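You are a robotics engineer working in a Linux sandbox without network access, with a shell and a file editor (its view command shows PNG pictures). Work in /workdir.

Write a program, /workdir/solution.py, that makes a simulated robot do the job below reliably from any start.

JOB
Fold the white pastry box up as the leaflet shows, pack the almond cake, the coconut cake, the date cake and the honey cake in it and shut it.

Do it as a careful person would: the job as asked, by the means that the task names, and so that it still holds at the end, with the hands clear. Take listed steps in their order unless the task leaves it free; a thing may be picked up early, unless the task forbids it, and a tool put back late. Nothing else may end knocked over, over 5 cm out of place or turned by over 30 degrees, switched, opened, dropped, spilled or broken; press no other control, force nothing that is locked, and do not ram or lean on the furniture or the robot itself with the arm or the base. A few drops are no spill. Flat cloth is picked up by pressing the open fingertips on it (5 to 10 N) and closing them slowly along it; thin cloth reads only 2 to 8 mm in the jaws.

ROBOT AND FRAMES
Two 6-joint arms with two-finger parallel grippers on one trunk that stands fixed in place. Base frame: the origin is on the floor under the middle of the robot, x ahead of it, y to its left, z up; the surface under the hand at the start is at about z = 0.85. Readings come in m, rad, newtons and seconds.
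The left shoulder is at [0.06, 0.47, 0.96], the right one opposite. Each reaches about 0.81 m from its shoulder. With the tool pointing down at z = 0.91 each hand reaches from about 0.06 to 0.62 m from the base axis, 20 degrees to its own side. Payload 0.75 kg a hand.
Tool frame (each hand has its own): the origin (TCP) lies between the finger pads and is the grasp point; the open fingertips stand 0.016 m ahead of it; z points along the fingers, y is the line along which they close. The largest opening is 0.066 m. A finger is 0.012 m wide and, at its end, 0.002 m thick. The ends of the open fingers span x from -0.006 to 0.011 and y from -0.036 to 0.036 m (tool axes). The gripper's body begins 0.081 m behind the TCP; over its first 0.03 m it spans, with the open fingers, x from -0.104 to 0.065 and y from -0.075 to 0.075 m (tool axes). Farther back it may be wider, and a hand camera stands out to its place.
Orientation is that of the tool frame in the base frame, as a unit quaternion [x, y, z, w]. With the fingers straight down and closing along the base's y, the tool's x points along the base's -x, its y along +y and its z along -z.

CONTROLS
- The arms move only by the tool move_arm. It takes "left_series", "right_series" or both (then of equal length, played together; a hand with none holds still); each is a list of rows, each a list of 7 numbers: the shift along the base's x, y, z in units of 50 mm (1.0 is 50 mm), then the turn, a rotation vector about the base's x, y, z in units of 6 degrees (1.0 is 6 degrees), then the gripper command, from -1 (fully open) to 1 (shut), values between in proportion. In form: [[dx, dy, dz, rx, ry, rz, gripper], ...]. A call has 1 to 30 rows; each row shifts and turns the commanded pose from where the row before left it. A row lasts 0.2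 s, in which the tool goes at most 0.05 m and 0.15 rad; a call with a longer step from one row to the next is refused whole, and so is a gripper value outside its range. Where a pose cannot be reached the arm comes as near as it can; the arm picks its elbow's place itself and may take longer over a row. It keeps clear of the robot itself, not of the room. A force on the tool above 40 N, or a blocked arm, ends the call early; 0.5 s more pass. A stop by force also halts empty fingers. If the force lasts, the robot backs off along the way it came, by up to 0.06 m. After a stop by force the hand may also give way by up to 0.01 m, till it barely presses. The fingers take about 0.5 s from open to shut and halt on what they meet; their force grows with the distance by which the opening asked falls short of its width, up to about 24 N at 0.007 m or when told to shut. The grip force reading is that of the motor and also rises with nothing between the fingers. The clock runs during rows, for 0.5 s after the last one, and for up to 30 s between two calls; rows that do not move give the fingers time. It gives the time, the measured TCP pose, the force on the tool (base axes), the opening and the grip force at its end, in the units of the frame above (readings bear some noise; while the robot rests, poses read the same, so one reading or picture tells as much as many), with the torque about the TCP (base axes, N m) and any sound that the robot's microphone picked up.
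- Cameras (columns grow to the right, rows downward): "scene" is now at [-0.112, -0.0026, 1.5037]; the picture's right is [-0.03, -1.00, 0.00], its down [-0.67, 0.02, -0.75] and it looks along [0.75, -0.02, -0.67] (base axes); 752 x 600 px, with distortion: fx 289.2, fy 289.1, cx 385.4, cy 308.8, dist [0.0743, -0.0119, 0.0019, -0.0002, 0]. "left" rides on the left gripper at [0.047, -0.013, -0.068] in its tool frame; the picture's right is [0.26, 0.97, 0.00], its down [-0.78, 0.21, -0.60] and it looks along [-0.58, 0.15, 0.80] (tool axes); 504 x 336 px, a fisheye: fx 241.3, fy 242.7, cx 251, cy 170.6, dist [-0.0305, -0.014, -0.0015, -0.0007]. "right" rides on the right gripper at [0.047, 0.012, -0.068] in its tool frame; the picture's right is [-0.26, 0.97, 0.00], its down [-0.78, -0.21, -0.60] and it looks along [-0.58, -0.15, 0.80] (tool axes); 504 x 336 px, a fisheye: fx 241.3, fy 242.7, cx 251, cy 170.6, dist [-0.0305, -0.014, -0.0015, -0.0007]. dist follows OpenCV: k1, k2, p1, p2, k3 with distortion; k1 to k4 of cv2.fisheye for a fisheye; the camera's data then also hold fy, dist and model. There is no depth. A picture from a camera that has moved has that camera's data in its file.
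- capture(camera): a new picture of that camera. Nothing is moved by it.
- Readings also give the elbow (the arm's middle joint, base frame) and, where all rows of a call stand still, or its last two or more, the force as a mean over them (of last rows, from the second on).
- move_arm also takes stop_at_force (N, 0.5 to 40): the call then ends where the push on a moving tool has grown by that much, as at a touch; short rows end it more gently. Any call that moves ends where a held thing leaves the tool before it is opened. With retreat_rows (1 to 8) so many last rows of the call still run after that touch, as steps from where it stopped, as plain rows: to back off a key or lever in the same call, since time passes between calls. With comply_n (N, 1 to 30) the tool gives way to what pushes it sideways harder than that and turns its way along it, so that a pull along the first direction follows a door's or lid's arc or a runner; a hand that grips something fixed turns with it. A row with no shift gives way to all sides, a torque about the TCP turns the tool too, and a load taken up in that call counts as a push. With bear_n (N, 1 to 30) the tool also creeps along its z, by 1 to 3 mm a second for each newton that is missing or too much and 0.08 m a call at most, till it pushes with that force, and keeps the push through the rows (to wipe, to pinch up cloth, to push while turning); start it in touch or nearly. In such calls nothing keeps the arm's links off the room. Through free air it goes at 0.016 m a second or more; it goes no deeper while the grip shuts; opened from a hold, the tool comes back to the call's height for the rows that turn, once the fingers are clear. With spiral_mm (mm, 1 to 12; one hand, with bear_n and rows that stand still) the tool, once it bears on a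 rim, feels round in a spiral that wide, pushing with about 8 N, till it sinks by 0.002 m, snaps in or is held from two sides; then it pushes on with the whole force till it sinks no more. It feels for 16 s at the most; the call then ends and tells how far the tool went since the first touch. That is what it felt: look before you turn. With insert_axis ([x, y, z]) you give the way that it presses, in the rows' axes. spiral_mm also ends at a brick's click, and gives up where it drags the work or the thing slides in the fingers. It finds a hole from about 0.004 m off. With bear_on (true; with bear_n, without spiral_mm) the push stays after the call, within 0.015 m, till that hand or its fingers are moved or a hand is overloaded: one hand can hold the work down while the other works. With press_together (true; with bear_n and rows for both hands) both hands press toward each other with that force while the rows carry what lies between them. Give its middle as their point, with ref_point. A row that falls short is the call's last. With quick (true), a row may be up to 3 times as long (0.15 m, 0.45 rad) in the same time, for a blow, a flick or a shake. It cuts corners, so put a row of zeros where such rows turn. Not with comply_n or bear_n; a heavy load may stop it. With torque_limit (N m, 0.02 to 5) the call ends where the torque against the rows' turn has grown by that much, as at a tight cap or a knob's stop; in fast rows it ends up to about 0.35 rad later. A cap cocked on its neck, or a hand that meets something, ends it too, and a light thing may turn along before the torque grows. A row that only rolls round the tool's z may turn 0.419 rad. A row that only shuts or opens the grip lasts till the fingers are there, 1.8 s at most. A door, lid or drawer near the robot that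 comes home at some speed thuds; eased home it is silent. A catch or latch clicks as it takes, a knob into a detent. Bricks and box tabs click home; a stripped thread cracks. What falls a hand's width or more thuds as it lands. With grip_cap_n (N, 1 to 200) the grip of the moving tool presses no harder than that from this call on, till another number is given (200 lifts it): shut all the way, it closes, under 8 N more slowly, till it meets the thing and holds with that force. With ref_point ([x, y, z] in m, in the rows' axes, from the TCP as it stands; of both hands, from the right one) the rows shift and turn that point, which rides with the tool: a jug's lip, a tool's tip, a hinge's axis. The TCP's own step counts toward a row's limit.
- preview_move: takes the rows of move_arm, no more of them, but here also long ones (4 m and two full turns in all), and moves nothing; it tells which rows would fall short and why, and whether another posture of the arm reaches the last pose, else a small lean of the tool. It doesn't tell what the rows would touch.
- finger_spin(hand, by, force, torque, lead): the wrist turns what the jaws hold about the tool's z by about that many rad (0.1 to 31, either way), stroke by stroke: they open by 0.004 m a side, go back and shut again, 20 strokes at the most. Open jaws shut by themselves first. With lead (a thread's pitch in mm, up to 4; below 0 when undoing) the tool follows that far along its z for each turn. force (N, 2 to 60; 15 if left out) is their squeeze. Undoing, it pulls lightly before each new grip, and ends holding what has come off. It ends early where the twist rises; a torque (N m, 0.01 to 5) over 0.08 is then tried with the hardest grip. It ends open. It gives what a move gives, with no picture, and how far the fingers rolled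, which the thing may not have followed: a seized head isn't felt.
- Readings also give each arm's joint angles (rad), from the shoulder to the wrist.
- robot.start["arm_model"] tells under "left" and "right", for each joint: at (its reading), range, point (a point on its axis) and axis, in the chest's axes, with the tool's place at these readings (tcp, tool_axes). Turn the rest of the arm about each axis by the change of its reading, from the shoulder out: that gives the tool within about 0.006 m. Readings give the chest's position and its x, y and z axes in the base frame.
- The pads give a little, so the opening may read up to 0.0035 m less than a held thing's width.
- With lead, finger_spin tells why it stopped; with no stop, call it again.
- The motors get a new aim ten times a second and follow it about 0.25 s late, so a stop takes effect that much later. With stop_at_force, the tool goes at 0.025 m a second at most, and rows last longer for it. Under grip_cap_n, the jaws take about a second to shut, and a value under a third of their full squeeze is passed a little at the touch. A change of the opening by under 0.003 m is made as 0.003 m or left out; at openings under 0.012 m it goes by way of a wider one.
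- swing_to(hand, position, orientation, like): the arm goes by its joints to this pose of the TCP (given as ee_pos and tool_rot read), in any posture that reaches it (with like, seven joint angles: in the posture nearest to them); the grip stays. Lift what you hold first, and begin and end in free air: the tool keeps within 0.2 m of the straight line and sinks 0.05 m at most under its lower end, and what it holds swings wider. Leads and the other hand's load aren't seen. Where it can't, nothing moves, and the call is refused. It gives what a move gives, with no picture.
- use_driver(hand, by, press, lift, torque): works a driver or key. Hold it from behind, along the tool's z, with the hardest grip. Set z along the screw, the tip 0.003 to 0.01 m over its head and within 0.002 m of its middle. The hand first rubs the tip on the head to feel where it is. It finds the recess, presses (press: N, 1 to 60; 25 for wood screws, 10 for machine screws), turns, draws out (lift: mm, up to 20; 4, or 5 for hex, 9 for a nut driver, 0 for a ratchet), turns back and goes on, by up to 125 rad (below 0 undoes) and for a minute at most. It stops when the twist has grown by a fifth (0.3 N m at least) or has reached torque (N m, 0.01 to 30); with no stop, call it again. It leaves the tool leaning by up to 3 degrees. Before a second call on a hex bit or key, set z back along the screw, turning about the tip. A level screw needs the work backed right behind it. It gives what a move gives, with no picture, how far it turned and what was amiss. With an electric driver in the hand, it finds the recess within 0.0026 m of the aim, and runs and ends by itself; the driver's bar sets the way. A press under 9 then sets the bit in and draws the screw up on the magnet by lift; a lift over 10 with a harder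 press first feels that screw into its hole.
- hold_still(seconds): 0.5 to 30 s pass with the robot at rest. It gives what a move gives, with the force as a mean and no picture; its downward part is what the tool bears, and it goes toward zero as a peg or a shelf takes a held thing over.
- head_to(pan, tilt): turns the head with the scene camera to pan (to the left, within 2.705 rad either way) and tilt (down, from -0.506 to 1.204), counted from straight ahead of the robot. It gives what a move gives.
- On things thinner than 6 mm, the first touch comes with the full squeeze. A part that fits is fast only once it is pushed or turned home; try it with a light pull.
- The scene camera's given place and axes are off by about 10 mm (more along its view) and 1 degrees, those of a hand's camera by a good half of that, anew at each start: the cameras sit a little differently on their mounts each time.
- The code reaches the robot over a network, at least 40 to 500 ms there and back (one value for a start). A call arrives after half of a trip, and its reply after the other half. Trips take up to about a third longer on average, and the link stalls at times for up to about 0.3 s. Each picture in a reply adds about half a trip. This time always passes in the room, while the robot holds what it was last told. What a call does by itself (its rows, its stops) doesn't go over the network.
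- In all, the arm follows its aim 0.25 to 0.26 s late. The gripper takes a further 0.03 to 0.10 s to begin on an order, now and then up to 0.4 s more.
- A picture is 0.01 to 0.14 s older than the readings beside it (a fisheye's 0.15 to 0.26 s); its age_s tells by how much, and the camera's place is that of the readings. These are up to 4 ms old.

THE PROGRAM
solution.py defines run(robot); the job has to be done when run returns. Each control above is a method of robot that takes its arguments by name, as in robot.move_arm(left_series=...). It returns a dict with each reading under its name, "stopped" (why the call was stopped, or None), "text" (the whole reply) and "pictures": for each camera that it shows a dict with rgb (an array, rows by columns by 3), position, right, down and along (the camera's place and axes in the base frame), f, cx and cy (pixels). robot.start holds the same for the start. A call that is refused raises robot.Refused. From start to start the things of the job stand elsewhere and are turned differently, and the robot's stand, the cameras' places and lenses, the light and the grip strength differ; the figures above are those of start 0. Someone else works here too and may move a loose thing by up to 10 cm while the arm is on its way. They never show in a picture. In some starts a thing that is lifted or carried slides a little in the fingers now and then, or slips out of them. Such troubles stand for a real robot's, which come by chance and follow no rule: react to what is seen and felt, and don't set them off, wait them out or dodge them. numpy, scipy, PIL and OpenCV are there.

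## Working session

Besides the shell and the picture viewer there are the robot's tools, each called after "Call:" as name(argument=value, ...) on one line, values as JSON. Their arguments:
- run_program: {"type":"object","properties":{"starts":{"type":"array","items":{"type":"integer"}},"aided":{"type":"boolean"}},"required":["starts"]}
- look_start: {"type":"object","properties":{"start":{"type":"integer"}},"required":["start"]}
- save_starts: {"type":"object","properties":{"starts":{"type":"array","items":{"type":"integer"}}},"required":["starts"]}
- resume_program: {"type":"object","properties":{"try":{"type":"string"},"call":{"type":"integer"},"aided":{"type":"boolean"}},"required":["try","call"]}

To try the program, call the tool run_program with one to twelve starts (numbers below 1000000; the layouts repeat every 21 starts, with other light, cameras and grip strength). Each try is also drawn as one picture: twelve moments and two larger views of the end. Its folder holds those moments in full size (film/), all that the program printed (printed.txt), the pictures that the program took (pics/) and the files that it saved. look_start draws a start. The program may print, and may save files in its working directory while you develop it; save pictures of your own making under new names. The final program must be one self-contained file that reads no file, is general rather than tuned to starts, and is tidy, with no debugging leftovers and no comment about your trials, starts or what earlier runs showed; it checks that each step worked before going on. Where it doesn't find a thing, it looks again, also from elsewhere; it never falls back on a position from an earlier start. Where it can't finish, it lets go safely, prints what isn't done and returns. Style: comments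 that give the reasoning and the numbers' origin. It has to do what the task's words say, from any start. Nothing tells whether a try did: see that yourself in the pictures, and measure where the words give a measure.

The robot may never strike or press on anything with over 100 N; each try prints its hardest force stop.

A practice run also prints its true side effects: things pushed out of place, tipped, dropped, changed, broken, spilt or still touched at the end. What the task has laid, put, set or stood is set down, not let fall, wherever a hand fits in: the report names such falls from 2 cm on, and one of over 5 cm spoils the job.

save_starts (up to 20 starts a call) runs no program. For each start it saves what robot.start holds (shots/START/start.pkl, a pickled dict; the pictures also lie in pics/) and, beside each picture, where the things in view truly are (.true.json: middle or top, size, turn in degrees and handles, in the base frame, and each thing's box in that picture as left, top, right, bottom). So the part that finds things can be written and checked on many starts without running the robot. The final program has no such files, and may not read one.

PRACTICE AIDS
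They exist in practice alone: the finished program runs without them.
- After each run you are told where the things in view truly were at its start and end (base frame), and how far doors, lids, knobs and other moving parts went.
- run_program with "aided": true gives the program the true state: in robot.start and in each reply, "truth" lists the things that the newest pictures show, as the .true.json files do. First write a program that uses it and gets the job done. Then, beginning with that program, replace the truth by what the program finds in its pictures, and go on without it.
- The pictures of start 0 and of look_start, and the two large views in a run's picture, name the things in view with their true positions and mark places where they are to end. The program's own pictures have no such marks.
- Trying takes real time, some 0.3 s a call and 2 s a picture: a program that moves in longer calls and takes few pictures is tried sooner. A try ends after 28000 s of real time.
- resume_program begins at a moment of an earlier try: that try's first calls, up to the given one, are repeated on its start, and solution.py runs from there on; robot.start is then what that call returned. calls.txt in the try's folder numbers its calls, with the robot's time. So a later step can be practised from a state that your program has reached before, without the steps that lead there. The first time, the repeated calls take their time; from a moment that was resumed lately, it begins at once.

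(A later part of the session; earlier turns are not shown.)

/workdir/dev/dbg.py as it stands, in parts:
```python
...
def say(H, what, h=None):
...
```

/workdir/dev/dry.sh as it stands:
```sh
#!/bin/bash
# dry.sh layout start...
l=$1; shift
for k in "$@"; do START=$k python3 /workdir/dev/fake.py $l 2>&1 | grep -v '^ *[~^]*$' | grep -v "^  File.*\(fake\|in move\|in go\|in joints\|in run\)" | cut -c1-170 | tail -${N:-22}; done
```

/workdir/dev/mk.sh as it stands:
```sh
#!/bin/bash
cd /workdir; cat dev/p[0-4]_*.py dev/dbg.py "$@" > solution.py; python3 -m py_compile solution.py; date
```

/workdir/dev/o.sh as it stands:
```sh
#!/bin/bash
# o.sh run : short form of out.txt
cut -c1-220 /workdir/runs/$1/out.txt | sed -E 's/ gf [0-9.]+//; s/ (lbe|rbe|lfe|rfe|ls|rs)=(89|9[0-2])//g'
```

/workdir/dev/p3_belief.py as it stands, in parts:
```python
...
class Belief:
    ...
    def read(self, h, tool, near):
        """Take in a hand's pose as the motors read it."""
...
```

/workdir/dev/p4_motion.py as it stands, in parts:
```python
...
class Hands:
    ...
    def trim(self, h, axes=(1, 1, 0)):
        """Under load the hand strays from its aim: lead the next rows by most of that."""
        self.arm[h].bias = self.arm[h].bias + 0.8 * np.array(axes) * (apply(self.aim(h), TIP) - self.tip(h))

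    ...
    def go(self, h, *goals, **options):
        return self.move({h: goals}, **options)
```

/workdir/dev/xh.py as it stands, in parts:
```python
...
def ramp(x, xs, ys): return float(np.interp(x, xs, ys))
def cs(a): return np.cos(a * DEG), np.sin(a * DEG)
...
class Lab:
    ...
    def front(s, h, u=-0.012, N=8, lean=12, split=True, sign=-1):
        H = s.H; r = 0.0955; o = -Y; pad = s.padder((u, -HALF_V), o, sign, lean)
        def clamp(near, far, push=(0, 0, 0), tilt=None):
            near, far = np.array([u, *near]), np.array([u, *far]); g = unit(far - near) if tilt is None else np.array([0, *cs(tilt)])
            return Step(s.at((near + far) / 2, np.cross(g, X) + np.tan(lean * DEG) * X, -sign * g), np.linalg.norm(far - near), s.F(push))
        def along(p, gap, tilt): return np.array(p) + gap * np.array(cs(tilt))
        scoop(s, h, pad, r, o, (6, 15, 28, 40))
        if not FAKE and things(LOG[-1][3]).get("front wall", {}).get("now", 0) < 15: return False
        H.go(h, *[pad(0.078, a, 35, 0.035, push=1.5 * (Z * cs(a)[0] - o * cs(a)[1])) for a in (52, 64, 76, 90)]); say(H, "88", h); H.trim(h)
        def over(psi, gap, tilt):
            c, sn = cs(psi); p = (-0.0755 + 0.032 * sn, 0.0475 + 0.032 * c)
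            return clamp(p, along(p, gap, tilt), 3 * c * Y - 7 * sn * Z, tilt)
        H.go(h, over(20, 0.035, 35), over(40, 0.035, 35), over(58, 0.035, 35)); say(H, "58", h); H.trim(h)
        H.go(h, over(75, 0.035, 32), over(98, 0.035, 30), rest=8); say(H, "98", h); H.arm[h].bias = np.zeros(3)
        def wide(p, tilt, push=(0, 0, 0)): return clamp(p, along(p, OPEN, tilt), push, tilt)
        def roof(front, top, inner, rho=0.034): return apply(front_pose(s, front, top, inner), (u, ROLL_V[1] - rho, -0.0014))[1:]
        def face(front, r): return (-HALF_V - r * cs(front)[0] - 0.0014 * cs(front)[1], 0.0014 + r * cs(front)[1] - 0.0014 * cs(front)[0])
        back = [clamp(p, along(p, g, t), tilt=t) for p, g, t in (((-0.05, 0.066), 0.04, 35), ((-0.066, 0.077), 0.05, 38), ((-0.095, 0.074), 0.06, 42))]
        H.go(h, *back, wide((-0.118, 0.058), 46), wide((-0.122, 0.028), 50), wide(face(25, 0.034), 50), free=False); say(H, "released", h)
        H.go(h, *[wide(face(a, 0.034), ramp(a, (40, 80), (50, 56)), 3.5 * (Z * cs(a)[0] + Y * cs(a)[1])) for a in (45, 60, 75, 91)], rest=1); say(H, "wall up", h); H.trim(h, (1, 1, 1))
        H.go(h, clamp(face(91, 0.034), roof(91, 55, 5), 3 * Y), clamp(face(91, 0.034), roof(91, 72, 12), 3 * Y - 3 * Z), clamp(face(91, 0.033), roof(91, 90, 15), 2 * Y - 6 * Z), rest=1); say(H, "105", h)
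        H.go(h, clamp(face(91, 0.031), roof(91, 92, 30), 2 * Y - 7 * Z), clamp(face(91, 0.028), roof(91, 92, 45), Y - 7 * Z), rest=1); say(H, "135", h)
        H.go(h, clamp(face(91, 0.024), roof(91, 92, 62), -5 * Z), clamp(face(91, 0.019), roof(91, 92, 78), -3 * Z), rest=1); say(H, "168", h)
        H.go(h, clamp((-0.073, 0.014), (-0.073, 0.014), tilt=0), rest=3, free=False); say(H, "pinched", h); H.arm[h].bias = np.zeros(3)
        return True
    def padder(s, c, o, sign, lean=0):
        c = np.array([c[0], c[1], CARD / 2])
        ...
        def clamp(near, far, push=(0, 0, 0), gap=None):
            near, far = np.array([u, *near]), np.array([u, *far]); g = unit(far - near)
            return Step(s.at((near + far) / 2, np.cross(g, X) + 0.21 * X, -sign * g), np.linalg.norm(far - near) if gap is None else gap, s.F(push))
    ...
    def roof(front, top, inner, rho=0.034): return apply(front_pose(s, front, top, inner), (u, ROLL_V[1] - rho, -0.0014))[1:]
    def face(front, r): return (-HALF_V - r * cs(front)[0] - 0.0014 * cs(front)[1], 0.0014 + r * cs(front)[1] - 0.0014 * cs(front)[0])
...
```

```bash
cd /workdir; cat dev/dbg.py dev/clear.py dev/fake.py dev/x12.py dev/x13.py dev/xl.py dev/pics.py
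```

```text
import pickle, os
LOG = []
OUT = open('out.txt', 'w')
def things(reply):
    return {t["name"].replace("white pastry box ", ""): t for t in reply.get("truth", [])}
def brief(reply):
    t = things(reply)
    b = t.get("white pastry box")
    s = f"box {round(b['centre'][0] * 1000)},{round(b['centre'][1] * 1000)},{b['yaw']:.0f}" + (f" tilt {b['tilt']} " if b['tilt'] else " ") if b else ""
    return s + " ".join(f"{''.join(w[0] for w in n.split()) if ' ' in n else n}={v['now']:.0f}" for n, v in sorted(t.items()) if "now" in v and abs(v["now"]) > 1.4)
class Spy:
    def __init__(self, robot):
        self.robot, self.start, self.n, self.Refused = robot, robot.start, 0, robot.Refused
    def __getattr__(self, name):
        def call(**kw):
            r = getattr(self.robot, name)(**kw)
            self.n += 1
            LOG.append((self.n, name, kw, {k: v for k, v in r.items()}))
            return r
        return call
def vec(v, n=1): return ",".join(f"{x:.{n}f}" for x in v)
def say(H, what, h=None):
    s = f"[{H.robot.n} t={H.reply['time']:.0f}] {what}"
    if h:
        B = inverse(H.belief.box())
        s += f" tip {vec(apply(B, H.tip(h)) * 1000)}"
        s += f" off {vec((apply(B, H.tip(h)) - apply(B @ H.aim(h), TIP)) * 1000)}"
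        s += f" F {vec(B[:3, :3] @ H.force(h), 0)} op {H.opening(h) * 1000:.1f} gf {H.reply[h + '_finger_force']}"
    extra = [l for l in H.reply["text"].split("\n") if not l.startswith(("left_", "right_", "time", "chest", "head", "left j", "right j", "taken", "stops so far"))]
    print(s, brief(LOG[-1][3] if LOG else H.reply), [e[:70] for e in extra] if any(extra) else "", flush=True, file=OUT)
def flatten(o):
    if type(o).__module__ not in ("builtins", "numpy") and type(o).__name__ in globals() and hasattr(o, "__dict__"):
        return ("OBJ", type(o).__name__, {k: flatten(v) for k, v in o.__dict__.items() if k != "robot"})
    if type(o) is dict: return {k: flatten(v) for k, v in o.items()}
    if type(o) is list: return [flatten(v) for v in o]
    return o
def inflate(o):
    if type(o) is tuple and len(o) == 3 and isinstance(o[0], str) and o[0] == "OBJ":
        c = globals()[o[1]]; x = c.__new__(c); x.__dict__.update({k: inflate(v) for k, v in o[2].items()}); return x
    if type(o) is dict: return {k: inflate(v) for k, v in o.items()}
    if type(o) is list: return [inflate(v) for v in o]
    return o
def save(H, name, extra=None):
    pickle.dump((H.robot.n, flatten(H), flatten(extra)), open(f"{name}.pkl", "wb"))
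    print("checkpoint", name, "call", H.robot.n)
def restore(robot, path):
    n, H, extra = pickle.load(open(path, "rb"))
    H = inflate(H); H.robot = robot; robot.n = n
    for h in HANDS: H.arm[h].belief, H.arm[h].chain = H.belief, H.belief.chain[h]
    if type(robot.robot).__name__ == 'Fake': robot.robot.cmd = {h: H.arm[h].sent for h in HANDS}
    return H, inflate(extra)
def dump():
    pickle.dump([(n, a, k, {x: y for x, y in r.items() if x != "pictures"}) for n, a, k, r in LOG], open("log.pkl", "wb"))
def note(*a): print(*a, file=OUT, flush=True)
def start_number():
    return int(os.environ.get("START") or os.getcwd().split("start")[-1].split("_")[0])
def run(robot):
    robot = Spy(robot)
    pickle.dump({k: v for k, v in robot.start.items() if k != "pictures"}, open("start.pkl", "wb"))
    try: work(robot)
    finally: dump()

if os.getcwd() == "/tmp":
    import sys; sys.path.insert(0, "/workdir/dev"); import clear
    _move = Hands.move
    def move(self, goals, stride=0.038, swing=0.12, **k):
        tr = {h: [Step(self.aim(h), self.arm[h].gap)] + (self.arm[h].line(goals[h], stride, swing) if h in goals else []) for h in HANDS}
        n = max(map(len, tr.values())); pick = lambda h, i: tr[h][min(i, len(tr[h]) - 1)]
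        d, i = min((clear.between(pick("left", i).T, pick("left", i).gap, pick("right", i).T, pick("right", i).gap), i) for i in range(1, n))
        if d[0] < 0.022: print(f"call {self.robot.n + 1} line {sys._getframe(2).f_lineno} {sys._getframe(1).f_code.co_name}/{sys._getframe(2).f_code.co_name}: row {i}/{n - 1} hands {d[0] * 1000:.0f} mm L {d[1]} R {d[2]}")
        return _move(self, goals, stride, swing, **k)
    Hands.move = move
"""Design-time clearance model of the hands."""
import numpy as np
from scipy.spatial import cKDTree
def loft(sections, step=0.005):
    pts=[]
    for (z0,*a),(z1,*b) in zip(sections,sections[1:]):
        for t in np.linspace(0,1,max(2,int(abs(z1-z0)/step)+1)):
            x0,x1,y0,y1=np.array(a)*(1-t)+np.array(b)*t; z=z0+(z1-z0)*t
            xs=np.linspace(x0,x1,max(2,int((x1-x0)/step)+1)); ys=np.linspace(y0,y1,max(2,int((y1-y0)/step)+1))
            for i,x in enumerate(xs):
                for j,y in enumerate(ys):
                    if t in(0,1) or i in(0,len(xs)-1) or j in(0,len(ys)-1): pts.append((x,y,z))
    return np.array(pts)
def block(x0,x1,y,z0,z1): return loft([(z0,x0,x1,-y,y),(z1,x0,x1,-y,y)],0.008)
FINGER=loft([(0.016,-0.001,0.0086,-0.0004,0.0019),(-0.03,-0.017,0.018,0.004,0.0213),(-0.081,-0.025,0.025,0.004,0.04)],0.004)
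PARTS=[('bar',block(-0.037,0.037,0.075,-0.108,-0.081)),('eye',block(0.035,0.065,0.024,-0.095,-0.068)),('d405',block(-0.104,-0.06,0.022,-0.15,-0.103)),('mount',block(-0.06,-0.02,0.02,-0.165,-0.115)),('motor',block(-0.028,0.028,0.028,-0.25,-0.108))]
BODY=np.vstack([p for n,p in PARTS]); LABEL=['finger']*(2*len(FINGER))+sum([[n]*len(p) for n,p in PARTS],[])
def cloud(T,gap):
    f=FINGER+(0,gap/2,0)
    return np.vstack([f,f*(1,-1,1),BODY])@T[:3,:3].T+T[:3,3]
def between(A,ga,B,gb):
    d,i=cKDTree(cloud(A,ga)).query(cloud(B,gb),distance_upper_bound=0.08); j=d.argmin()
    return (d[j],LABEL[i[j]],LABEL[j]) if d[j]<1 else (1,'','')
"""Dry run: an ideal robot without physics, to catch crashes, reach errors and hands that meet.
usage: [START=k] [FROM=runs/dir:call] [SET='left side=73,...'] [BOX=x,y,yaw] fake.py [layout]"""
import sys,runpy,pickle,json,copy,os,numpy as np
from scipy.spatial.transform import Rotation as Rot
sys.path.insert(0,'/workdir/dev'); import clear
class Fake:
    class Refused(Exception): pass
    def __init__(s,n):
        s.start=pickle.load(open(f'/workdir/shots/{n}/start.pkl','rb')); s.start['truth']=json.load(open(f'/workdir/shots/{n}/pics/000_scene.true.json'))['things']
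        s.first=s.start; s.n=0
        s.g=runpy.run_path('/workdir/solution.py'); s.ch={h:s.g['Chain'](s.start['arm_model'][h],np.array(s.start['chest position'])) for h in('left','right')}
        if os.environ.get('FROM'):
            d,c=os.environ['FROM'].split(':'); log=pickle.load(open(f'/workdir/{d}/log.pkl','rb')); r=dict(s.start); s.n=int(c)
            for k,a,kw,x in log:
                if k<=int(c): r.update(x)
            s.start=r
        s.r=dict(s.start); s.cmd={}
        for h in s.ch:
            q=np.array(s.r[h+'_joint angles'])[[0,1,3,4,5,6]]; s.cmd[h]=s.ch[h].forward(q+s.ch[h].sag(q))[0]
            s.r[h+'_ft_force']=s.r[h+'_mean force']=[0,0,20]
    def move_arm(s,**kw):
        s.r=dict(s.r); s.n+=1; tracks={}; lim={}
        for h in('left','right'):
            rows=kw.get(h+'_series') or []
            assert len(rows)<=30
            p=s.cmd[h][:3,3]; R=Rot.from_matrix(s.cmd[h][:3,:3]); q=np.array(s.r[h+'_joint angles'])[[0,1,3,4,5,6]]
            tracks[h]=[(s.g['read_pose'](s.r,h),s.r[h+'_opening'])]
            if not rows: continue
            m=9; q5=9; jump=0
            for r in rows:
                assert np.linalg.norm(r[:3])<=1 and np.linalg.norm(r[3:6])*np.radians(6)<=.15 and -1<=r[6]<=1,r
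                p=p+np.array(r[:3])*.05; R=Rot.from_rotvec(np.radians(6)*np.array(r[3:6]))*R; q0=q; s.cmd[h]=s.g['pose'](R.as_matrix(),p); q,e=s.ch[h].solve(s.cmd[h],q); q=q-s.ch[h].sag(q); T=s.ch[h].forward(q)[0]
                tracks[h].append((T,(1-r[6])*.033)); m=min(m,np.abs(q[:,None]-s.ch[h].range).min()); q5=min(q5,abs(q[4])); jump=max(jump,np.abs(q-q0).max())
            lim[h]=(m,q5,jump)
            s.r[h+'_ee_pos']=list(T[:3,3]); s.r[h+'_tool_rot']=list(Rot.from_matrix(T[:3,:3]).as_quat()); s.r[h+'_joint angles']=list(np.insert(q,2,0)); s.r[h+'_opening']=(1-rows[-1][6])*.033; n=len(rows)
        warn=''.join(f' {h} limit {np.degrees(m):.0f} q5 {np.degrees(q5):.0f} jump {np.degrees(j):.0f}' for h,(m,q5,j) in lim.items() if m<.1 or q5<.2 or j>.45)
        if warn: print('call',s.n,warn)
        s.r['truth']=copy.deepcopy(s.r['truth'])
        for t in s.r['truth']:
            if os.environ.get('BOX') and s.r['time']>8 and t['name']=='white pastry box': x,y,a=map(float,os.environ['BOX'].split(',')); t['centre']=[x,y,.851]; t['yaw']=a
            for item in filter(None,os.environ.get('SET','').split(',')):
                k,v=item.split('=')
                if t['name'].endswith(k) and 'now' in t: t['now']=float(v)
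        s.r['time']+=n*.2+.8; s.r['text']=''
        return s.r
    def capture(s,camera):
        r=dict(s.r); p=dict(s.first['pictures'][camera]); s.n+=1
        if camera!='scene':
            g=s.g; C=g['read_pose'](r,camera)@g['inverse'](g['read_pose'](s.first,camera))@g['given_pose'](p); p['position']=C[:3,3]; p['right'],p['down'],p['along']=C[:3,:3].T
        p['rgb']=p['rgb']*0+128
        return {'pictures':{camera:p},'text':'','stopped':None,'truth':r['truth']}
    def hold_still(s,seconds): s.n+=1; s.r['time']+=seconds; return s.r
    def preview_move(s,**k): s.n+=1; return s.r
    def head_to(s,**k): s.n+=1; return s.r
if __name__=='__main__':
    os.chdir('/tmp'); sys.path.insert(0,'/workdir'); 
    f=Fake(int(sys.argv[1]) if len(sys.argv)>1 else 0); runpy.run_path('/workdir/solution.py')['run'](f); print('end: call',f.n,'time',round(f.r['time']))

def tray(s, H, variant):
    b, at = s.b, s.at
    over = (160, 160, 165, 165, 155, 155, 160, 160)[variant]
    s.drag((0.408, 0.115))
    H.move({L: [at((-0.13, -0.02, 0.04), tilted(10, 0), -X)], R: [at((0.08, 0, 0.06), tilted(-30, 0), -X)]}, rest=2); see(H, L); see(H, R)
    s.hold(R, (0.02, 0.0, 0.004), tilted(-30, 12), 26, side=(-5, 0, 0))
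    for k in range(2):
        s.fold(L, "left side", (-HALF_U, 0), -X, WALL, 132, 18 + 3 * k, 1, over=over); s.expect(left_side=88, left_front_ear=-36, left_back_ear=-36)
        if s.deg("left side") > 20: break
    else: return
    H.move({R: [up(H.aim(R), 0.04), Step(at((0.14, -0.02, 0.04), tilted(-15, 0), -X), 0.04)], L: [at((-0.09, 0.0, 0.08), tilted(20, 0), -X)]}, rest=2); cheat(H); see(H, R)
    s.hold(L, (-0.026, 0.0, 0.0035), tilted(22, 0), 26, side=(5, 0, 0))
    for k in range(2):
        s.fold(R, "right side", (HALF_U, 0), X, WALL, 132, 18 + 3 * k, -1, over=over); s.expect(right_side=88, right_front_ear=-36, right_back_ear=-36)
        if s.deg("right side") > 20: break
    else: return
    save(H, "sides")
    s.ear(R, "right", "front", end_tilt=12, lean=8); s.expect(right_front_ear=85)
    s.ear(R, "right", "back", end_tilt=15, lean=20); s.expect(right_back_ear=85)
    if variant != 6: s.square(R, "right")
    H.move({R: [Step(at((0.10, 0.03, 0.09), tilted(-25, 0), -X), 0.0)], L: [up(H.aim(L), 0.06), at((-0.11, 0.06, 0.09), tilted(25, 0), -X)]})
    s.hold(R, (0.024, 0.035, 0.0035), tilted(-28, 12), 20)
    s.ear(L, "left", "back"); s.expect(left_back_ear=85)
    s.ear(L, "left", "front"); s.expect(left_front_ear=85)
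    if variant != 6: s.square(L, "left")
    H.move({L: [Step(at((-0.10, -0.13, 0.08), tilted(10, 10), -X), 0.04), at((-0.03, -0.15, 0.07), tilted(10, 10), Y)], **s.firm}, rest=2); cheat(H); see(H, L, loud=True); H.photo("scene")
    save(H, "ears")
    if variant in (1, 3, 5):
        if not s.front(L, u=-0.04, lean=17): return
    else:
        if not precrease(s, L, u=-0.03, peak=125 if variant == 7 else 105, away={R: [up(H.aim(R), 0.06), at((0.10, 0.05, 0.09), tilted(-30, 0), -X)]}): return
        s.hold(R, (0.024, 0.048, 0.0035), tilted(-28, 12), 18)
        roll(s, L, u=-0.04, lean=17)
    pinch = H.aim(L); H.photo(R)
    H.go(L, Step(pinch, 0.035), Step(pinch, 0.035), up(pinch, 0.06), rest=2, free=False); s.expect(front=90, top=90, inner=90, left_side=90, right_side=90); see(H, L, loud=True); H.photo("scene")
    save(H, "tray")
    return s.deg("inner") > 70 and s.deg("front") > 75


def work(robot):
    H = Hands(robot); variant = start_number() // 21
    s = Lab(H); s.begin(robot)
    if tray(s, H, variant): lid(s, H, variant)

MODE = "continuous"
def work(robot):
    H, _ = restore(robot, "/workdir/runs/021_start63/set.pkl"); s = Lab(H); b, at = s.b, s.at; s.firm = {}
    H.move({R: [up(H.aim(R), 0.07), at((0.13, -0.05, 0.09), tilted(-30, 10), -X), Step(at((0.07, -0.16, 0.06), tilted(-20, 10), -Y), 0.03)],
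            L: [Step(up(H.aim(L), 0.06), 0.0), at((-0.13, -0.1, 0.09), tilted(15, 10), Y), at((-0.06, 0.02, 0.09), tilted(20, 0), -X)]}, rest=2); cheat(H); see(H, R, loud=True)
    s.hold(L, (-0.024, 0.035, 0.0035), tilted(22, -5), 24)
    H.move(s.firm); s.firm = {}
    if MODE == "continuous":
        if not s.front(R, u=0.035, lean=-18, sign=1): return
    else:
        if not precrease(s, R, u=0.035, lean=-18, sign=1): return
        roll(s, R, u=0.035, lean=-18, sign=1)
    pinch = H.aim(R); H.photo(L)
    H.go(R, Step(pinch, 0.035), Step(pinch, 0.035), up(pinch, 0.06), rest=2, free=False); s.expect(front=90, top=90, inner=90, left_side=90, right_side=90); see(H, R, loud=True); H.photo("scene")
    save(H, "tray")


def lid(s, H, variant):
    b, at = s.b, s.at
    wing, tuck = ((172, 172), (140, 172), (120, 172), (172, 150), (140, 150), (120, 130), (155, 140), (172, 172))[variant]
    def carry(goal):
        T = at((-0.01, -0.073, 0.02), -Z, Y)
        H.move({L: [H.aim(L), H.aim(L), Step(up(T, 0.04), 0.035), T, Step(T, 0.0)], R: [pose(p=s.F((0.03, 0, 0.06))) @ H.aim(R), at((0.2, 0.1, 0.1), tilted(-30, 0), -X)]}, rest=2, free=False)
        G = pose(turn(goal[2] * DEG * Z), (goal[0], goal[1], TABLE)) @ inverse(b.box()) @ T
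        H.go(L, up(T, 0.004), up(G, 0.004), G, G, Step(G, 0.035), Step(G, 0.035), up(G, 0.06), free=False)
        b.x[b.BOX] = goal[0], goal[1], goal[2] * DEG; cheat(H); say(H, "carried", L)
    carry((0.265, 0.12, -88))
    H.move({R: [Step(at((0.13, 0.18, 0.04), tilted(-15, 15), -X), 0.04)], L: [at((-0.05, 0.1, 0.09), tilted(15, 0), -X)]}, rest=2); see(H, R, loud=True); see(H, L)
    s.hold(L, (-0.02, 0.19, 0.0035), tilted(18, 0), 26, side=(5, 0, 0))
    for k in range(2):
        s.fold(R, "right wing", (LID_U, 0.19), X, 0.0374, wing, 15 + 3 * k, -1, lean=15); s.expect(right_wing=80)
        if s.deg("right wing") > 20: break
    else: return
    H.move({L: [up(H.aim(L), 0.03), Step(at((-0.12, 0.18, 0.04), tilted(10, 0), -X), 0.04)]}, rest=2); cheat(H); see(H, L)
    s.hold(R, (0.02, 0.185, 0.004), tilted(-27, 20), 26, side=(-5, 0, 0))
    for k in range(2):
        s.fold(L, "left wing", (-LID_U, 0.2), -X, 0.0374, wing, 17 + 3 * k, 1); s.expect(left_wing=80)
        if s.deg("left wing") > 20: break
    else: return
    H.go(L, Step(at((-0.04, 0.29, 0.07), tilted(20, -10), Y), 0.04), rest=2); cheat(H); see(H, L)
    for k in range(2):
        s.fold(L, "tuck", (-0.035, TUCK_V), Y, 0.037, tuck, 17 + 3 * k, 1, lean=-25, end_tilt=10); s.expect(tuck=80)
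        if s.deg("tuck") > 20: break
    else: return
    H.move({R: [up(H.aim(R), 0.07), at((0.06, 0.03, 0.08), tilted(-27, 0), -X)], L: [Step(at((-0.083, 0.2, 0.08), -Z, -X), 0.04)]}, rest=2); cheat(H); see(H, L, loud=True); H.photo("scene")
    save(H, "flaps")
    s.hold(R, (0.04, 0.02, 0.0035), tilted(-25, 0), 15)
    pin = apply(panel_poses(b.angles())["left wing"], (-LID_U - 0.02, 0.2, 0))
    def raised(a, gap=0.0):
        M = about(np.array([0, HALF_V, CARD / 2]), X, a * DEG)
        return Step(at(apply(M, pin), tilted(0, 0.6 * a), -X), gap)
    H.go(L, raised(0, 0.04), raised(0), raised(0), raised(0), *map(raised, range(10, 91, 10)), rest=1, free=False); say(H, "raised", L)
    H.go(L, *map(raised, range(80, 44, -10)), raised(47, 0.04), raised(47, 0.04), pose(p=s.F((0, -0.04, 0.06))) @ raised(47).T, free=False); s.expect(back=47); say(H, "lid rests")
    save(H, "open")
    def hook(back, lid, gap=OPEN, along=0.122, tilt=0, push=(0, 0, 0), off=0.0):
        q = b.angles(); q[FLAPS.index("back")], q[FLAPS.index("lid")] = back * DEG, lid * DEG
        P = panel_poses(q)["lid"]; p = apply(P, (-0.02, LID_V + along, -0.0025 - off))
        edge = apply(P, (-0.02, TUCK_V, -0.0025 - off)); p[1] = max(p[1], edge[1])
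        g = np.array([0, *cs(tilt)])
        return Step(at(p - g * gap / 2, np.cross(g, X) + 0.15 * X, g), gap, s.F(push))
    G = at((0.05, -0.073, 0.022), tilted(-35, 0), -Y)
    a0, l0 = s.deg("back"), s.deg("lid")
    H.move({R: [up(H.aim(R), 0.06), Step(up(G, 0.05), 0.035), G, Step(G, 0.0)], L: [Step(up(hook(a0, l0, off=0.012).T, 0.05), OPEN), hook(a0, l0, off=0.012)]}, rest=2, free=False); say(H, "hooked", L)
    H.go(L, *[hook(a, l0) for a in np.linspace(a0, 90, 5)], *[hook(90, a) for a in (15, 30, 45)], free=False, rest=1); say(H, "half", L)
    B = at((0.06, HALF_V + 0.016, 0.02), tilted(-30, -10), -X)
    H.go(R, Step(G, 0.035), Step(G, 0.035), pose(p=s.F((0.02, 0, 0.033))) @ G, pose(p=s.F((0.12, 0, 0.04))) @ G, Step(pose(p=s.F((0.09, 0, 0.03))) @ B, 0.0), B, free=False); cheat(H); say(H, "behind", R)
    H.go(L, hook(90, 58, tilt=15), hook(90, 70, tilt=35), free=False, rest=1); say(H, "nearly", L); H.photo("scene"); H.photo(L)
    H.go(L, hook(90, 72, tilt=38, gap=0.045), hook(90, 72, tilt=40, gap=0.034), free=False, rest=2); say(H, "tuck in", L); H.photo("scene")
    H.go(L, hook(90, 79, tilt=38, gap=0.034), free=False, rest=1); say(H, "entered", L)
    H.go(L, hook(90, 79, tilt=15, gap=0.05), hook(90, 84, tilt=0, gap=0.03), hook(90, 90, tilt=0, gap=0.03, push=-8 * Z), free=False, rest=2); say(H, "shut", L)
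    H.move({L: [up(H.aim(L), 0.02), up(H.aim(L), 0.1)], R: [pose(p=s.F((0.05, 0.03, 0.05))) @ B]}, rest=5); say(H, "let go"); H.photo("scene"); H.photo(L)
    H.note(H.robot.hold_still(seconds=3)); say(H, "later")


import sys,glob,cv2,numpy as np
# usage: pics.py cols scale run:idx[,idx][:x0,y0,x1,y1] ...   (idx = k-th picture taken by the program, or a file stem)
cols,scale=int(sys.argv[1]),float(sys.argv[2]); ims=[]
for a in sys.argv[3:]:
    p=a.split(':'); d=glob.glob(f'/workdir/runs/{p[0]}')[0]
    fs=[f for f in sorted(glob.glob(d+'/pics/*.png')) if '/000_' not in f]
    for i in p[1].split(','):
        if i[0]=='f': f=sorted(glob.glob(d+'/film/*.png'))[int(i[1:])]
        else: f=fs[int(i)] if i.lstrip('-').isdigit() else f'{d}/pics/{i}.png'
        im=cv2.imread(f)
        if len(p)>2: x0,y0,x1,y1=map(int,p[2].split(',')); im=im[y0:y1,x0:x1]
        im=cv2.resize(im,None,fx=scale,fy=scale,interpolation=cv2.INTER_CUBIC)
        cv2.putText(im,p[0][-7:]+' '+i+' '+f.split('/')[-1][:-4],(4,14),0,0.5,(0,255,0),1); ims.append(im)
h=max(i.shape[0] for i in ims); w=max(i.shape[1] for i in ims)
ims=[cv2.copyMakeBorder(i,0,h-i.shape[0],0,w-i.shape[1],0) for i in ims]
while len(ims)%cols: ims.append(ims[0]*0)
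cv2.imwrite('/workdir/v/a.png',np.vstack([np.hstack(ims[i:i+cols]) for i in range(0,len(ims),cols)]))
```

```bash
cd /workdir; python3 - <<'E'
s=open('dev/xh.py').read()
old=s[s.index('        H.go(h, clamp(face(91, 0.031), roof(91, 92, 30)'):s.index('        H.go(h, clamp((-0.073, 0.014), (-0.073, 0.014), tilt=0)')]
new='''        H.go(h, clamp(face(91, 0.026), roof(91, 92, 30, 0.032), 2 * Y - 7 * Z), clamp(face(91, 0.021), roof(91, 92, 45, 0.031), Y - 7 * Z), rest=1); say(H, "135", h)
        H.go(h, clamp(face(91, 0.017), roof(91, 92, 62, 0.03), -5 * Z), clamp(face(91, 0.015), roof(91, 92, 78, 0.03), -3 * Z), rest=1); say(H, "168", h)
'''
s=s.replace(old,new); open('dev/xh.py','w').write(s)
E
dev/mk.sh dev/xh.py dev/x13.py; FROM=runs/021_start63:52 dev/dry.sh 0 63
```

```text
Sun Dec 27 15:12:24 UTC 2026
call 65 line 890 go/front: row 2/2 hands 19 mm L bar R bar
call 66 line 891 go/front: row 1/2 hands 19 mm L bar R bar
call 67 line 892 go/front: row 1/1 hands 20 mm L bar R bar
call 69 line 1023 go/work: row 1/4 hands 20 mm L bar R bar
checkpoint tray call 71
end: call 71 time 160
```

Call:
resume_program(try="021_start63", call=52, aided=true)

```text
start 63: the program ran to its end; ended at 167 s after 19 calls; force stops 0; side effects: cake box is still touched; cake box inner is still touched; picture: runs/026_start63/film.png
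truly, at the start (base frame, m): white pastry box middle [0.41, 0.189, 0.851], turned -94.0 degrees; almond cake middle [0.371, -0.217, 0.864], turned -14.0 degrees; white pastry box inside top [0.412, 0.189, 0.853], turned -94.0 degrees; coconut cake middle [0.443, -0.173, 0.864], turned -104.0 degrees; date cake middle [0.327, -0.145, 0.863], turned -104.0 degrees; honey cake middle [0.399, -0.101, 0.863], turned -14.0 degrees; white pastry box right front ear middle [0.301, 0.088, 0.851], turned to -0.0 degrees (shut 90.0, open 0.0); white pastry box front wall middle [0.311, 0.196, 0.851], turned to -0.0 degrees (shut 90.0, open 0.0); white pastry box wall top middle [0.285, 0.198, 0.851], turned to -0.0 degrees (shut 90.0, open 0.0); white pastry box inner wall middle [0.26, 0.2, 0.851], turned to -0.0 degrees (shut 90.0, open 0.0); white pastry box right side middle [0.402, 0.08, 0.851], turned to 0.0 degrees (shut 90.0, open 0.0); white pastry box left front ear middle [0.316, 0.305, 0.851], turned to -0.0 degrees (shut 90.0, open 0.0); white pastry box left side middle [0.418, 0.298, 0.851], turned to 0.0 degrees (shut 90.0, open 0.0); white pastry box right back ear middle [0.5, 0.073, 0.851], turned to 0.0 degrees (shut 90.0, open 0.0); white pastry box back wall middle [0.509, 0.182, 0.851], turned to -0.0 degrees (shut 90.0, open 0.0); cake salver middle [0.385, -0.159, 0.853], turned -59.0 degrees
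truly, at the end (base frame, m): white pastry box middle [0.422, 0.095, 0.851], turned -91.0 degrees; almond cake middle [0.371, -0.217, 0.864], turned -14.0 degrees; white pastry box inside top [0.423, 0.095, 0.853], turned -91.0 degrees; coconut cake middle [0.443, -0.173, 0.864], turned -104.0 degrees; date cake middle [0.327, -0.145, 0.863], turned -104.0 degrees; honey cake middle [0.399, -0.101, 0.863], turned -14.0 degrees; white pastry box left back ear middle [0.495, 0.154, 0.873], turned to 92.1 degrees (shut 90.0, open 0.0); white pastry box inner wall middle [0.349, 0.096, 0.917], turned to 3.7 degrees (shut 90.0, open 0.0); white pastry box wall top middle [0.333, 0.096, 0.897], turned to 55.2 degrees (shut 90.0, open 0.0); white pastry box left side middle [0.423, 0.181, 0.874], turned to 91.0 degrees (shut 90.0, open 0.0); white pastry box back wall middle [0.521, 0.093, 0.852], turned to 0.3 degrees (shut 90.0, open 0.0); white pastry box right front ear middle [0.348, 0.039, 0.873], turned to 91.0 degrees (shut 90.0, open 0.0); white pastry box front wall middle [0.338, 0.096, 0.873], turned to 71.5 degrees (shut 90.0, open 0.0); white pastry box right back ear middle [0.493, 0.033, 0.873], turned to 92.0 degrees (shut 90.0, open 0.0); white pastry box right side middle [0.42, 0.009, 0.874], turned to 91.2 degrees (shut 90.0, open 0.0); white pastry box lid middle [0.615, 0.091, 0.852], turned to -0.3 degrees (shut 90.0, open 0.0)
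truly, parts that move: white pastry box right front ear turns from 90 (shut) to 0 (open) degrees: -0 at the start, -0 to 97.1 on the way, 91 at the end; white pastry box front wall turns from 90 (shut) to 0 (open) degrees: -0 at the start, -0 to 90.8 on the way, 71.5 at the end; white pastry box wall top turns from 90 (shut) to 0 (open) degrees: -0 at the start, -0 to 88.4 on the way, 55.2 at the end; white pastry box inner wall turns from 90 (shut) to 0 (open) degrees: -0 at the start, -0 to 13.9 on the way, 3.7 at the end; white pastry box right side turns from 90 (shut) to 0 (open) degrees: 0 at the start, 0 to 91.9 on the way, 91.2 at the end; white pastry box left front ear turns from 90 (shut) to 0 (open) degrees: -0 at the start, -0 to 97.2 on the way, 92.2 at the end; white pastry box left side turns from 90 (shut) to 0 (open) degrees: 0 at the start, 0 to 91.1 on the way, 91 at the end; white pastry box right back ear turns from 90 (shut) to 0 (open) degrees: 0 at the start, 0 to 92.1 on the way, 92 at the end
checkpoint tray call 71
```

```bash
cd /workdir; dev/o.sh 026_start63; python3 dev/pics.py 2 1 026_start63:-3,-2,-1,f10
```

```text
[54 t=135] see right  match 0.67 est 420.0,96.0,-92.0  box 420,96,-92 wt=12 
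[55 t=138] hold 30 tip -22.1,33.2,2.3 off 1.9,-1.8,-1.2 F 1,1,19 op 0.0 box 420,96,-92 wt=12 
[57 t=142] under tip 34.1,-153.0,16.6 off -0.9,-0.9,2.5 F 8,-4,2 op 30.5 box 420,96,-92 iw=4 wt=15 
[58 t=144] scooped tip 33.0,-125.6,55.0 off -2.0,-3.6,-3.1 F -2,-3,-4 op 30.5 box 420,96,-92 fw=24 iw=9 wt=27 
[59 t=146] 88 tip 35.5,-62.9,93.8 off 0.5,1.3,2.9 F 7,-4,0 op 34.7 box 420,96,-92 fw=76 iw=8 wt=24 
[60 t=147] 58 tip 36.6,-32.9,79.0 off 1.6,1.1,4.5 F 7,-4,4 op 34.4 box 420,96,-92 fw=91 iw=14 wt=40 
[61 t=150] 98 tip 36.7,-24.1,53.1 off 1.7,4.6,1.3 F 5,-1,4 op 34.1 box 420,96,-92 fw=90 iw=13 wt=84 
[62 t=152] released tip 34.1,-83.6,45.4 off -0.9,2.3,4.8 F 3,-1,1 op 67.7 box 420,96,-92 fw=49 iw=4 wt=45 
[63 t=154] wall up tip 34.7,-58.4,65.5 off -0.3,-0.2,1.8 F 8,-7,1 op 68.3 box 420,96,-92 fw=91 iw=4 wt=44 
[64 t=157] 105 tip 31.8,-52.2,47.5 off -3.2,4.3,11.2 F 5,-6,8 op 42.3 box 421,95,-91 fw=91 iw=8 lfe=93 wt=79 
[65 t=159] 135 tip 31.1,-56.8,46.2 off -3.9,5.5,23.1 F -1,2,22 op 31.5 box 421,95,-91 fw=91 iw=9 lfe=94 rfe=94 wt=82 
[66 t=160] 168 tip 29.2,-63.7,45.5 off -5.8,6.5,29.0 F 10,-5,17 op 15.7 box 421,95,-91 fw=91 iw=8 lfe=97 rfe=97 wt=88 
[67 t=162] pinched tip 27.0,-69.0,47.5 off -8.0,4.0,33.5 F -2,1,16 op 0.0 box 421,95,-91 fw=91 iw=4 lfe=96 rfe=96 wt=82 
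[70 t=165] see right  match 0.52 est 422.1,95.0,-91.0  box 422,95,-91 fw=72 iw=4 wt=55 
```

View /workdir/v/a.png

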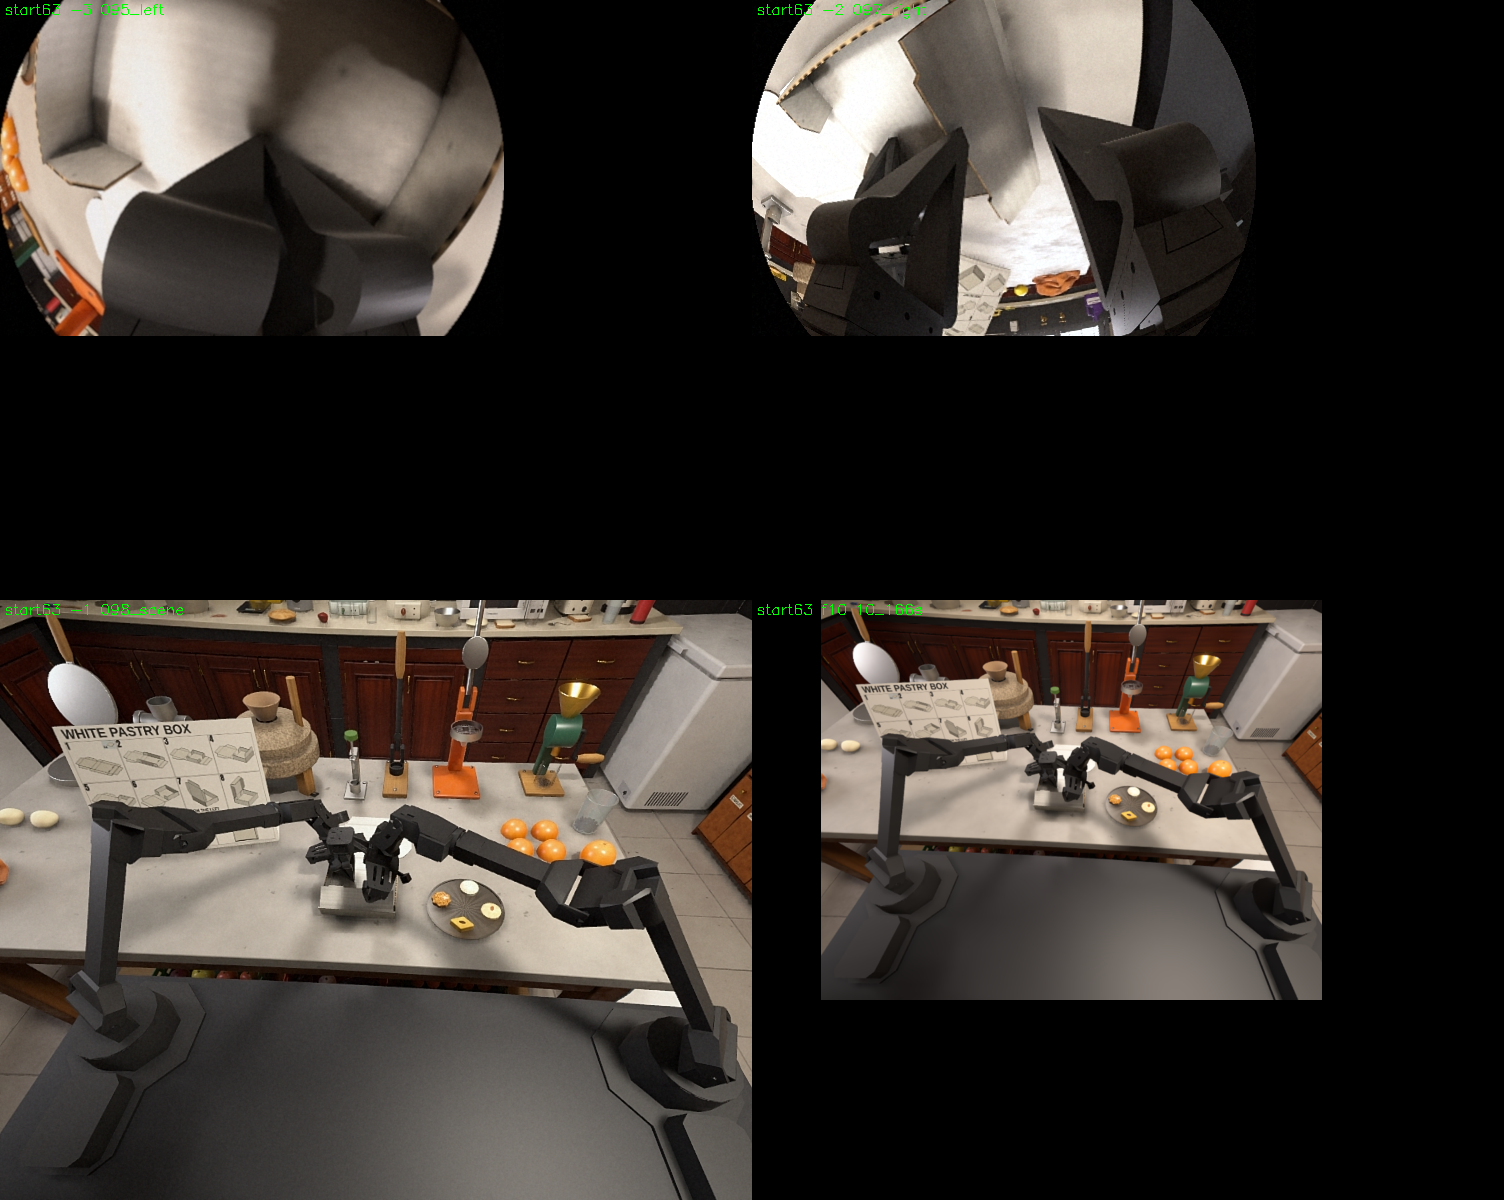

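```bash
cd /workdir; python3 - <<'E'
s=open('dev/xh.py').read()
old=s[s.index('        H.go(h, *[wide(face(a, 0.034), ramp(a, (40, 80), (50, 56))'):s.index('        H.go(h, clamp((-0.073, 0.014), (-0.073, 0.014), tilt=0)')]
new='''        H.go(h, *[wide(face(a, 0.031), ramp(a, (40, 80), (50, 58)), 3.5 * (Z * cs(a)[0] + Y * cs(a)[1])) for a in (45, 60, 75, 91)], rest=1); say(H, "wall up", h); H.trim(h, (1, 1, 1))
        def fold(psi):
            top = min(psi - 8, 92)
            return clamp(face(91, ramp(psi, (80, 135, 170), (0.031, 0.024, 0.018))), roof(91, top, psi - top, ramp(psi, (35, 70, 135), (0.043, 0.034, 0.031))),
                         ramp(psi, (50, 95, 130, 170), (3.5, 1, 3, 4)) * Y - ramp(psi, (45, 70, 100, 135, 170), (0, 5, 8, 6, 2)) * Z)
        H.go(h, *map(fold, (36, 45, 54, 63, 72, 81, 90)), rest=1); say(H, "90", h); H.trim(h, (1, 0, 1))
        H.go(h, *map(fold, (100, 110, 120)), rest=1); say(H, "120", h); H.trim(h, (0, 0, 0.6))
        H.go(h, *map(fold, (130, 140, 150)), rest=1); say(H, "150", h); H.arm[h].bias *= 0.5
        H.go(h, *map(fold, (160, 170)), rest=1); say(H, "170", h); H.arm[h].bias *= 0
'''
s=s.replace(old,new).replace("clamp((-0.073, 0.014), (-0.073, 0.014), tilt=0), rest=3","clamp((-0.073, 0.017), (-0.073, 0.017), 2 * Y, tilt=-3), rest=3"); open('dev/xh.py','w').write(s)
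E
dev/mk.sh dev/xh.py dev/x13.py; FROM=runs/021_start63:52 dev/dry.sh 0 63
```

```text
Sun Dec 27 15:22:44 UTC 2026
call 66 line 895 go/front: row 2/3 hands 17 mm L bar R bar
call 67 line 896 go/front: row 1/2 hands 20 mm L bar R bar
call 68 line 897 go/front: row 2/2 hands 18 mm L bar R bar
call 70 line 1028 go/work: row 1/4 hands 18 mm L bar R bar
checkpoint tray call 72
end: call 72 time 162
```

Call:
resume_program(try="021_start63", call=52, aided=true)

```text
start 63: the program ran to its end; ended at 170 s after 20 calls; force stops 0; side effects: cake box is still touched; picture: runs/027_start63/film.png
truly, at the start (base frame, m): white pastry box middle [0.41, 0.189, 0.851], turned -94.0 degrees; almond cake middle [0.371, -0.217, 0.864], turned -14.0 degrees; white pastry box inside top [0.412, 0.189, 0.853], turned -94.0 degrees; coconut cake middle [0.443, -0.173, 0.864], turned -104.0 degrees; date cake middle [0.327, -0.145, 0.863], turned -104.0 degrees; honey cake middle [0.399, -0.101, 0.863], turned -14.0 degrees; white pastry box right front ear middle [0.301, 0.088, 0.851], turned to -0.0 degrees (shut 90.0, open 0.0); white pastry box front wall middle [0.311, 0.196, 0.851], turned to -0.0 degrees (shut 90.0, open 0.0); white pastry box wall top middle [0.285, 0.198, 0.851], turned to -0.0 degrees (shut 90.0, open 0.0); white pastry box inner wall middle [0.26, 0.2, 0.851], turned to -0.0 degrees (shut 90.0, open 0.0); white pastry box right side middle [0.402, 0.08, 0.851], turned to 0.0 degrees (shut 90.0, open 0.0); white pastry box left front ear middle [0.316, 0.305, 0.851], turned to -0.0 degrees (shut 90.0, open 0.0); white pastry box left side middle [0.418, 0.298, 0.851], turned to 0.0 degrees (shut 90.0, open 0.0); white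 pastry box right back ear middle [0.5, 0.073, 0.851], turned to 0.0 degrees (shut 90.0, open 0.0); white pastry box back wall middle [0.509, 0.182, 0.851], turned to -0.0 degrees (shut 90.0, open 0.0); cake salver middle [0.385, -0.159, 0.853], turned -59.0 degrees
truly, at the end (base frame, m): white pastry box middle [0.421, 0.095, 0.851], turned -92.0 degrees; almond cake middle [0.371, -0.217, 0.864], turned -14.0 degrees; white pastry box inside top [0.423, 0.095, 0.853], turned -92.0 degrees; coconut cake middle [0.443, -0.173, 0.864], turned -104.0 degrees; date cake middle [0.327, -0.145, 0.863], turned -104.0 degrees; honey cake middle [0.399, -0.101, 0.863], turned -14.0 degrees; white pastry box left back ear middle [0.495, 0.154, 0.874], turned to 92.2 degrees (shut 90.0, open 0.0); white pastry box inner wall middle [0.336, 0.098, 0.908], turned to 30.9 degrees (shut 90.0, open 0.0); white pastry box left side middle [0.423, 0.182, 0.874], turned to 90.1 degrees (shut 90.0, open 0.0); white pastry box back wall middle [0.52, 0.093, 0.852], turned to 0.3 degrees (shut 90.0, open 0.0); white pastry box wall top middle [0.318, 0.098, 0.89], turned to 56.5 degrees (shut 90.0, open 0.0); white pastry box right front ear middle [0.346, 0.04, 0.873], turned to 90.3 degrees (shut 90.0, open 0.0); white pastry box front wall middle [0.331, 0.098, 0.869], turned to 52.3 degrees (shut 90.0, open 0.0); white pastry box right back ear middle [0.492, 0.033, 0.873], turned to 92.0 degrees (shut 90.0, open 0.0); white pastry box right side middle [0.419, 0.009, 0.874], turned to 91.6 degrees (shut 90.0, open 0.0); white pastry box lid middle [0.614, 0.09, 0.852], turned to -0.3 degrees (shut 90.0, open 0.0)
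truly, parts that move: white pastry box right front ear turns from 90 (shut) to 0 (open) degrees: -0 at the start, -0 to 91 on the way, 90.3 at the end; white pastry box front wall turns from 90 (shut) to 0 (open) degrees: -0 at the start, -0 to 90.6 on the way, 52.3 at the end; white pastry box wall top turns from 90 (shut) to 0 (open) degrees: -0 at the start, -0 to 98.6 on the way, 56.5 at the end; white pastry box inner wall turns from 90 (shut) to 0 (open) degrees: -0 at the start, -0 to 58 on the way, 30.9 at the end; white pastry box right side turns from 90 (shut) to 0 (open) degrees: 0 at the start, 0 to 91.9 on the way, 91.6 at the end; white pastry box left front ear turns from 90 (shut) to 0 (open) degrees: -0 at the start, -0 to 92 on the way, 89.2 at the end; white pastry box left side turns from 90 (shut) to 0 (open) degrees: 0 at the start, 0 to 90.2 on the way, 90.1 at the end; white pastry box right back ear turns from 90 (shut) to 0 (open) degrees: 0 at the start, 0 to 92.1 on the way, 92 at the end
checkpoint tray call 72
```

```bash
cd /workdir; dev/o.sh $(ls runs | tail -1)
```

```text
[54 t=135] see right  match 0.66 est 420.0,96.0,-92.0  box 420,96,-92 wt=12 
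[55 t=138] hold 30 tip -22.4,33.5,2.3 off 1.6,-1.5,-1.2 F 1,1,19 op 0.0 box 420,96,-92 wt=12 
[57 t=142] under tip 35.0,-153.8,16.4 off -0.0,-1.7,2.2 F 7,-3,1 op 30.1 box 420,96,-92 iw=4 wt=15 
[58 t=144] scooped tip 33.3,-126.0,54.6 off -1.7,-3.9,-3.5 F -3,-1,-5 op 30.5 box 420,96,-92 fw=23 iw=9 wt=26 
[59 t=146] 88 tip 35.8,-63.0,93.5 off 0.8,1.1,2.6 F 7,-4,1 op 34.7 box 420,96,-92 fw=75 iw=8 wt=25 
[60 t=147] 58 tip 37.3,-32.3,77.7 off 2.3,1.7,3.2 F 7,-4,5 op 34.4 box 420,96,-92 fw=91 iw=14 wt=42 
[61 t=150] 98 tip 36.9,-25.5,51.3 off 1.9,3.1,-0.5 F 7,-2,3 op 34.4 box 420,96,-92 fw=88 iw=12 wt=89 
[62 t=152] released tip 33.7,-82.2,46.3 off -1.3,3.7,5.7 F 2,-1,2 op 68.3 box 420,96,-92 fw=48 iw=4 wt=47 
[63 t=155] wall up tip 35.8,-59.1,62.2 off 0.8,0.2,0.8 F 7,-7,2 op 68.3 box 420,96,-92 fw=91 iw=4 wt=47 
[64 t=157] 90 tip 36.4,-55.8,37.2 off 1.4,0.8,-2.4 F 6,-4,3 op 46.6 box 421,95,-92 fw=91 iw=8 wt=84 
[65 t=159] 120 tip 35.8,-56.7,32.2 off 0.8,2.5,3.1 F 6,-5,4 op 37.3 box 421,95,-92 fw=91 iw=14 wt=98 
[66 t=161] 150 tip 36.0,-62.4,28.7 off 1.0,2.6,7.6 F 10,-10,6 op 26.9 box 421,95,-92 fw=91 iw=40 wt=99 
[67 t=163] 170 tip 35.4,-66.4,28.3 off 0.4,3.7,10.8 F 11,-11,6 op 20.8 box 421,95,-92 fw=91 iw=57 wt=98 
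[68 t=165] pinched tip 35.1,-66.4,30.0 off 0.1,6.6,13.0 F -2,1,5 op 16.0 box 421,95,-92 fw=91 iw=58 wt=97 
[71 t=168] see right  match 0.52 est 421.1,95.0,-91.9  box 421,95,-92 fw=52 iw=31 wt=56 
```

```bash
cd /workdir; python3 - <<'E'
s=open('dev/xh.py').read()
old=s[s.index('        def fold(psi):'):s.index('        return True\n    def padder')]
new='''        def fold(psi):
            top = min(psi - 8, 97)
            near = np.array(face(91, ramp(psi, (50, 85), (0.031, 0.014)))) - (ramp(psi, (50, 65, 100, 120), (0, 0.002, 0.002, 0)), 0)
            return clamp(near, roof(91, top, psi - top, ramp(psi, (35, 70, 135), (0.043, 0.035, 0.033))),
                         ramp(psi, (45, 65, 110, 140, 170), (3.5, 0, 0, 4, 5)) * Y - ramp(psi, (45, 70, 100, 135, 170), (0, 4, 7, 7, 5)) * Z)
        H.go(h, *map(fold, (36, 45, 54, 63, 72, 81, 90, 100)), rest=1); say(H, "100", h); H.trim(h, (1, 0, 1))
        H.go(h, *map(fold, (108, 116, 124, 132)), rest=1); say(H, "132", h); H.trim(h, (0, 0, 0.6))
        H.go(h, *map(fold, (140, 148, 156)), rest=1); say(H, "156", h)
        H.go(h, clamp((-0.072, 0.015), (-0.072, 0.015), 3 * Y - 3 * Z, tilt=-3), rest=3, free=False); say(H, "pinched", h); H.arm[h].bias = np.zeros(3)
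'''
s=s.replace(old,new); open('dev/xh.py','w').write(s)
E
dev/mk.sh dev/xh.py dev/x13.py; FROM=runs/021_start63:52 dev/dry.sh 0 63
```

```text
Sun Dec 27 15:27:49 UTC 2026
call 66 line 896 go/front: row 3/3 hands 17 mm L bar R bar
call 67 line 897 go/front: row 1/1 hands 19 mm L bar R bar
call 69 line 1028 go/work: row 1/4 hands 19 mm L bar R bar
checkpoint tray call 71
end: call 71 time 161
```

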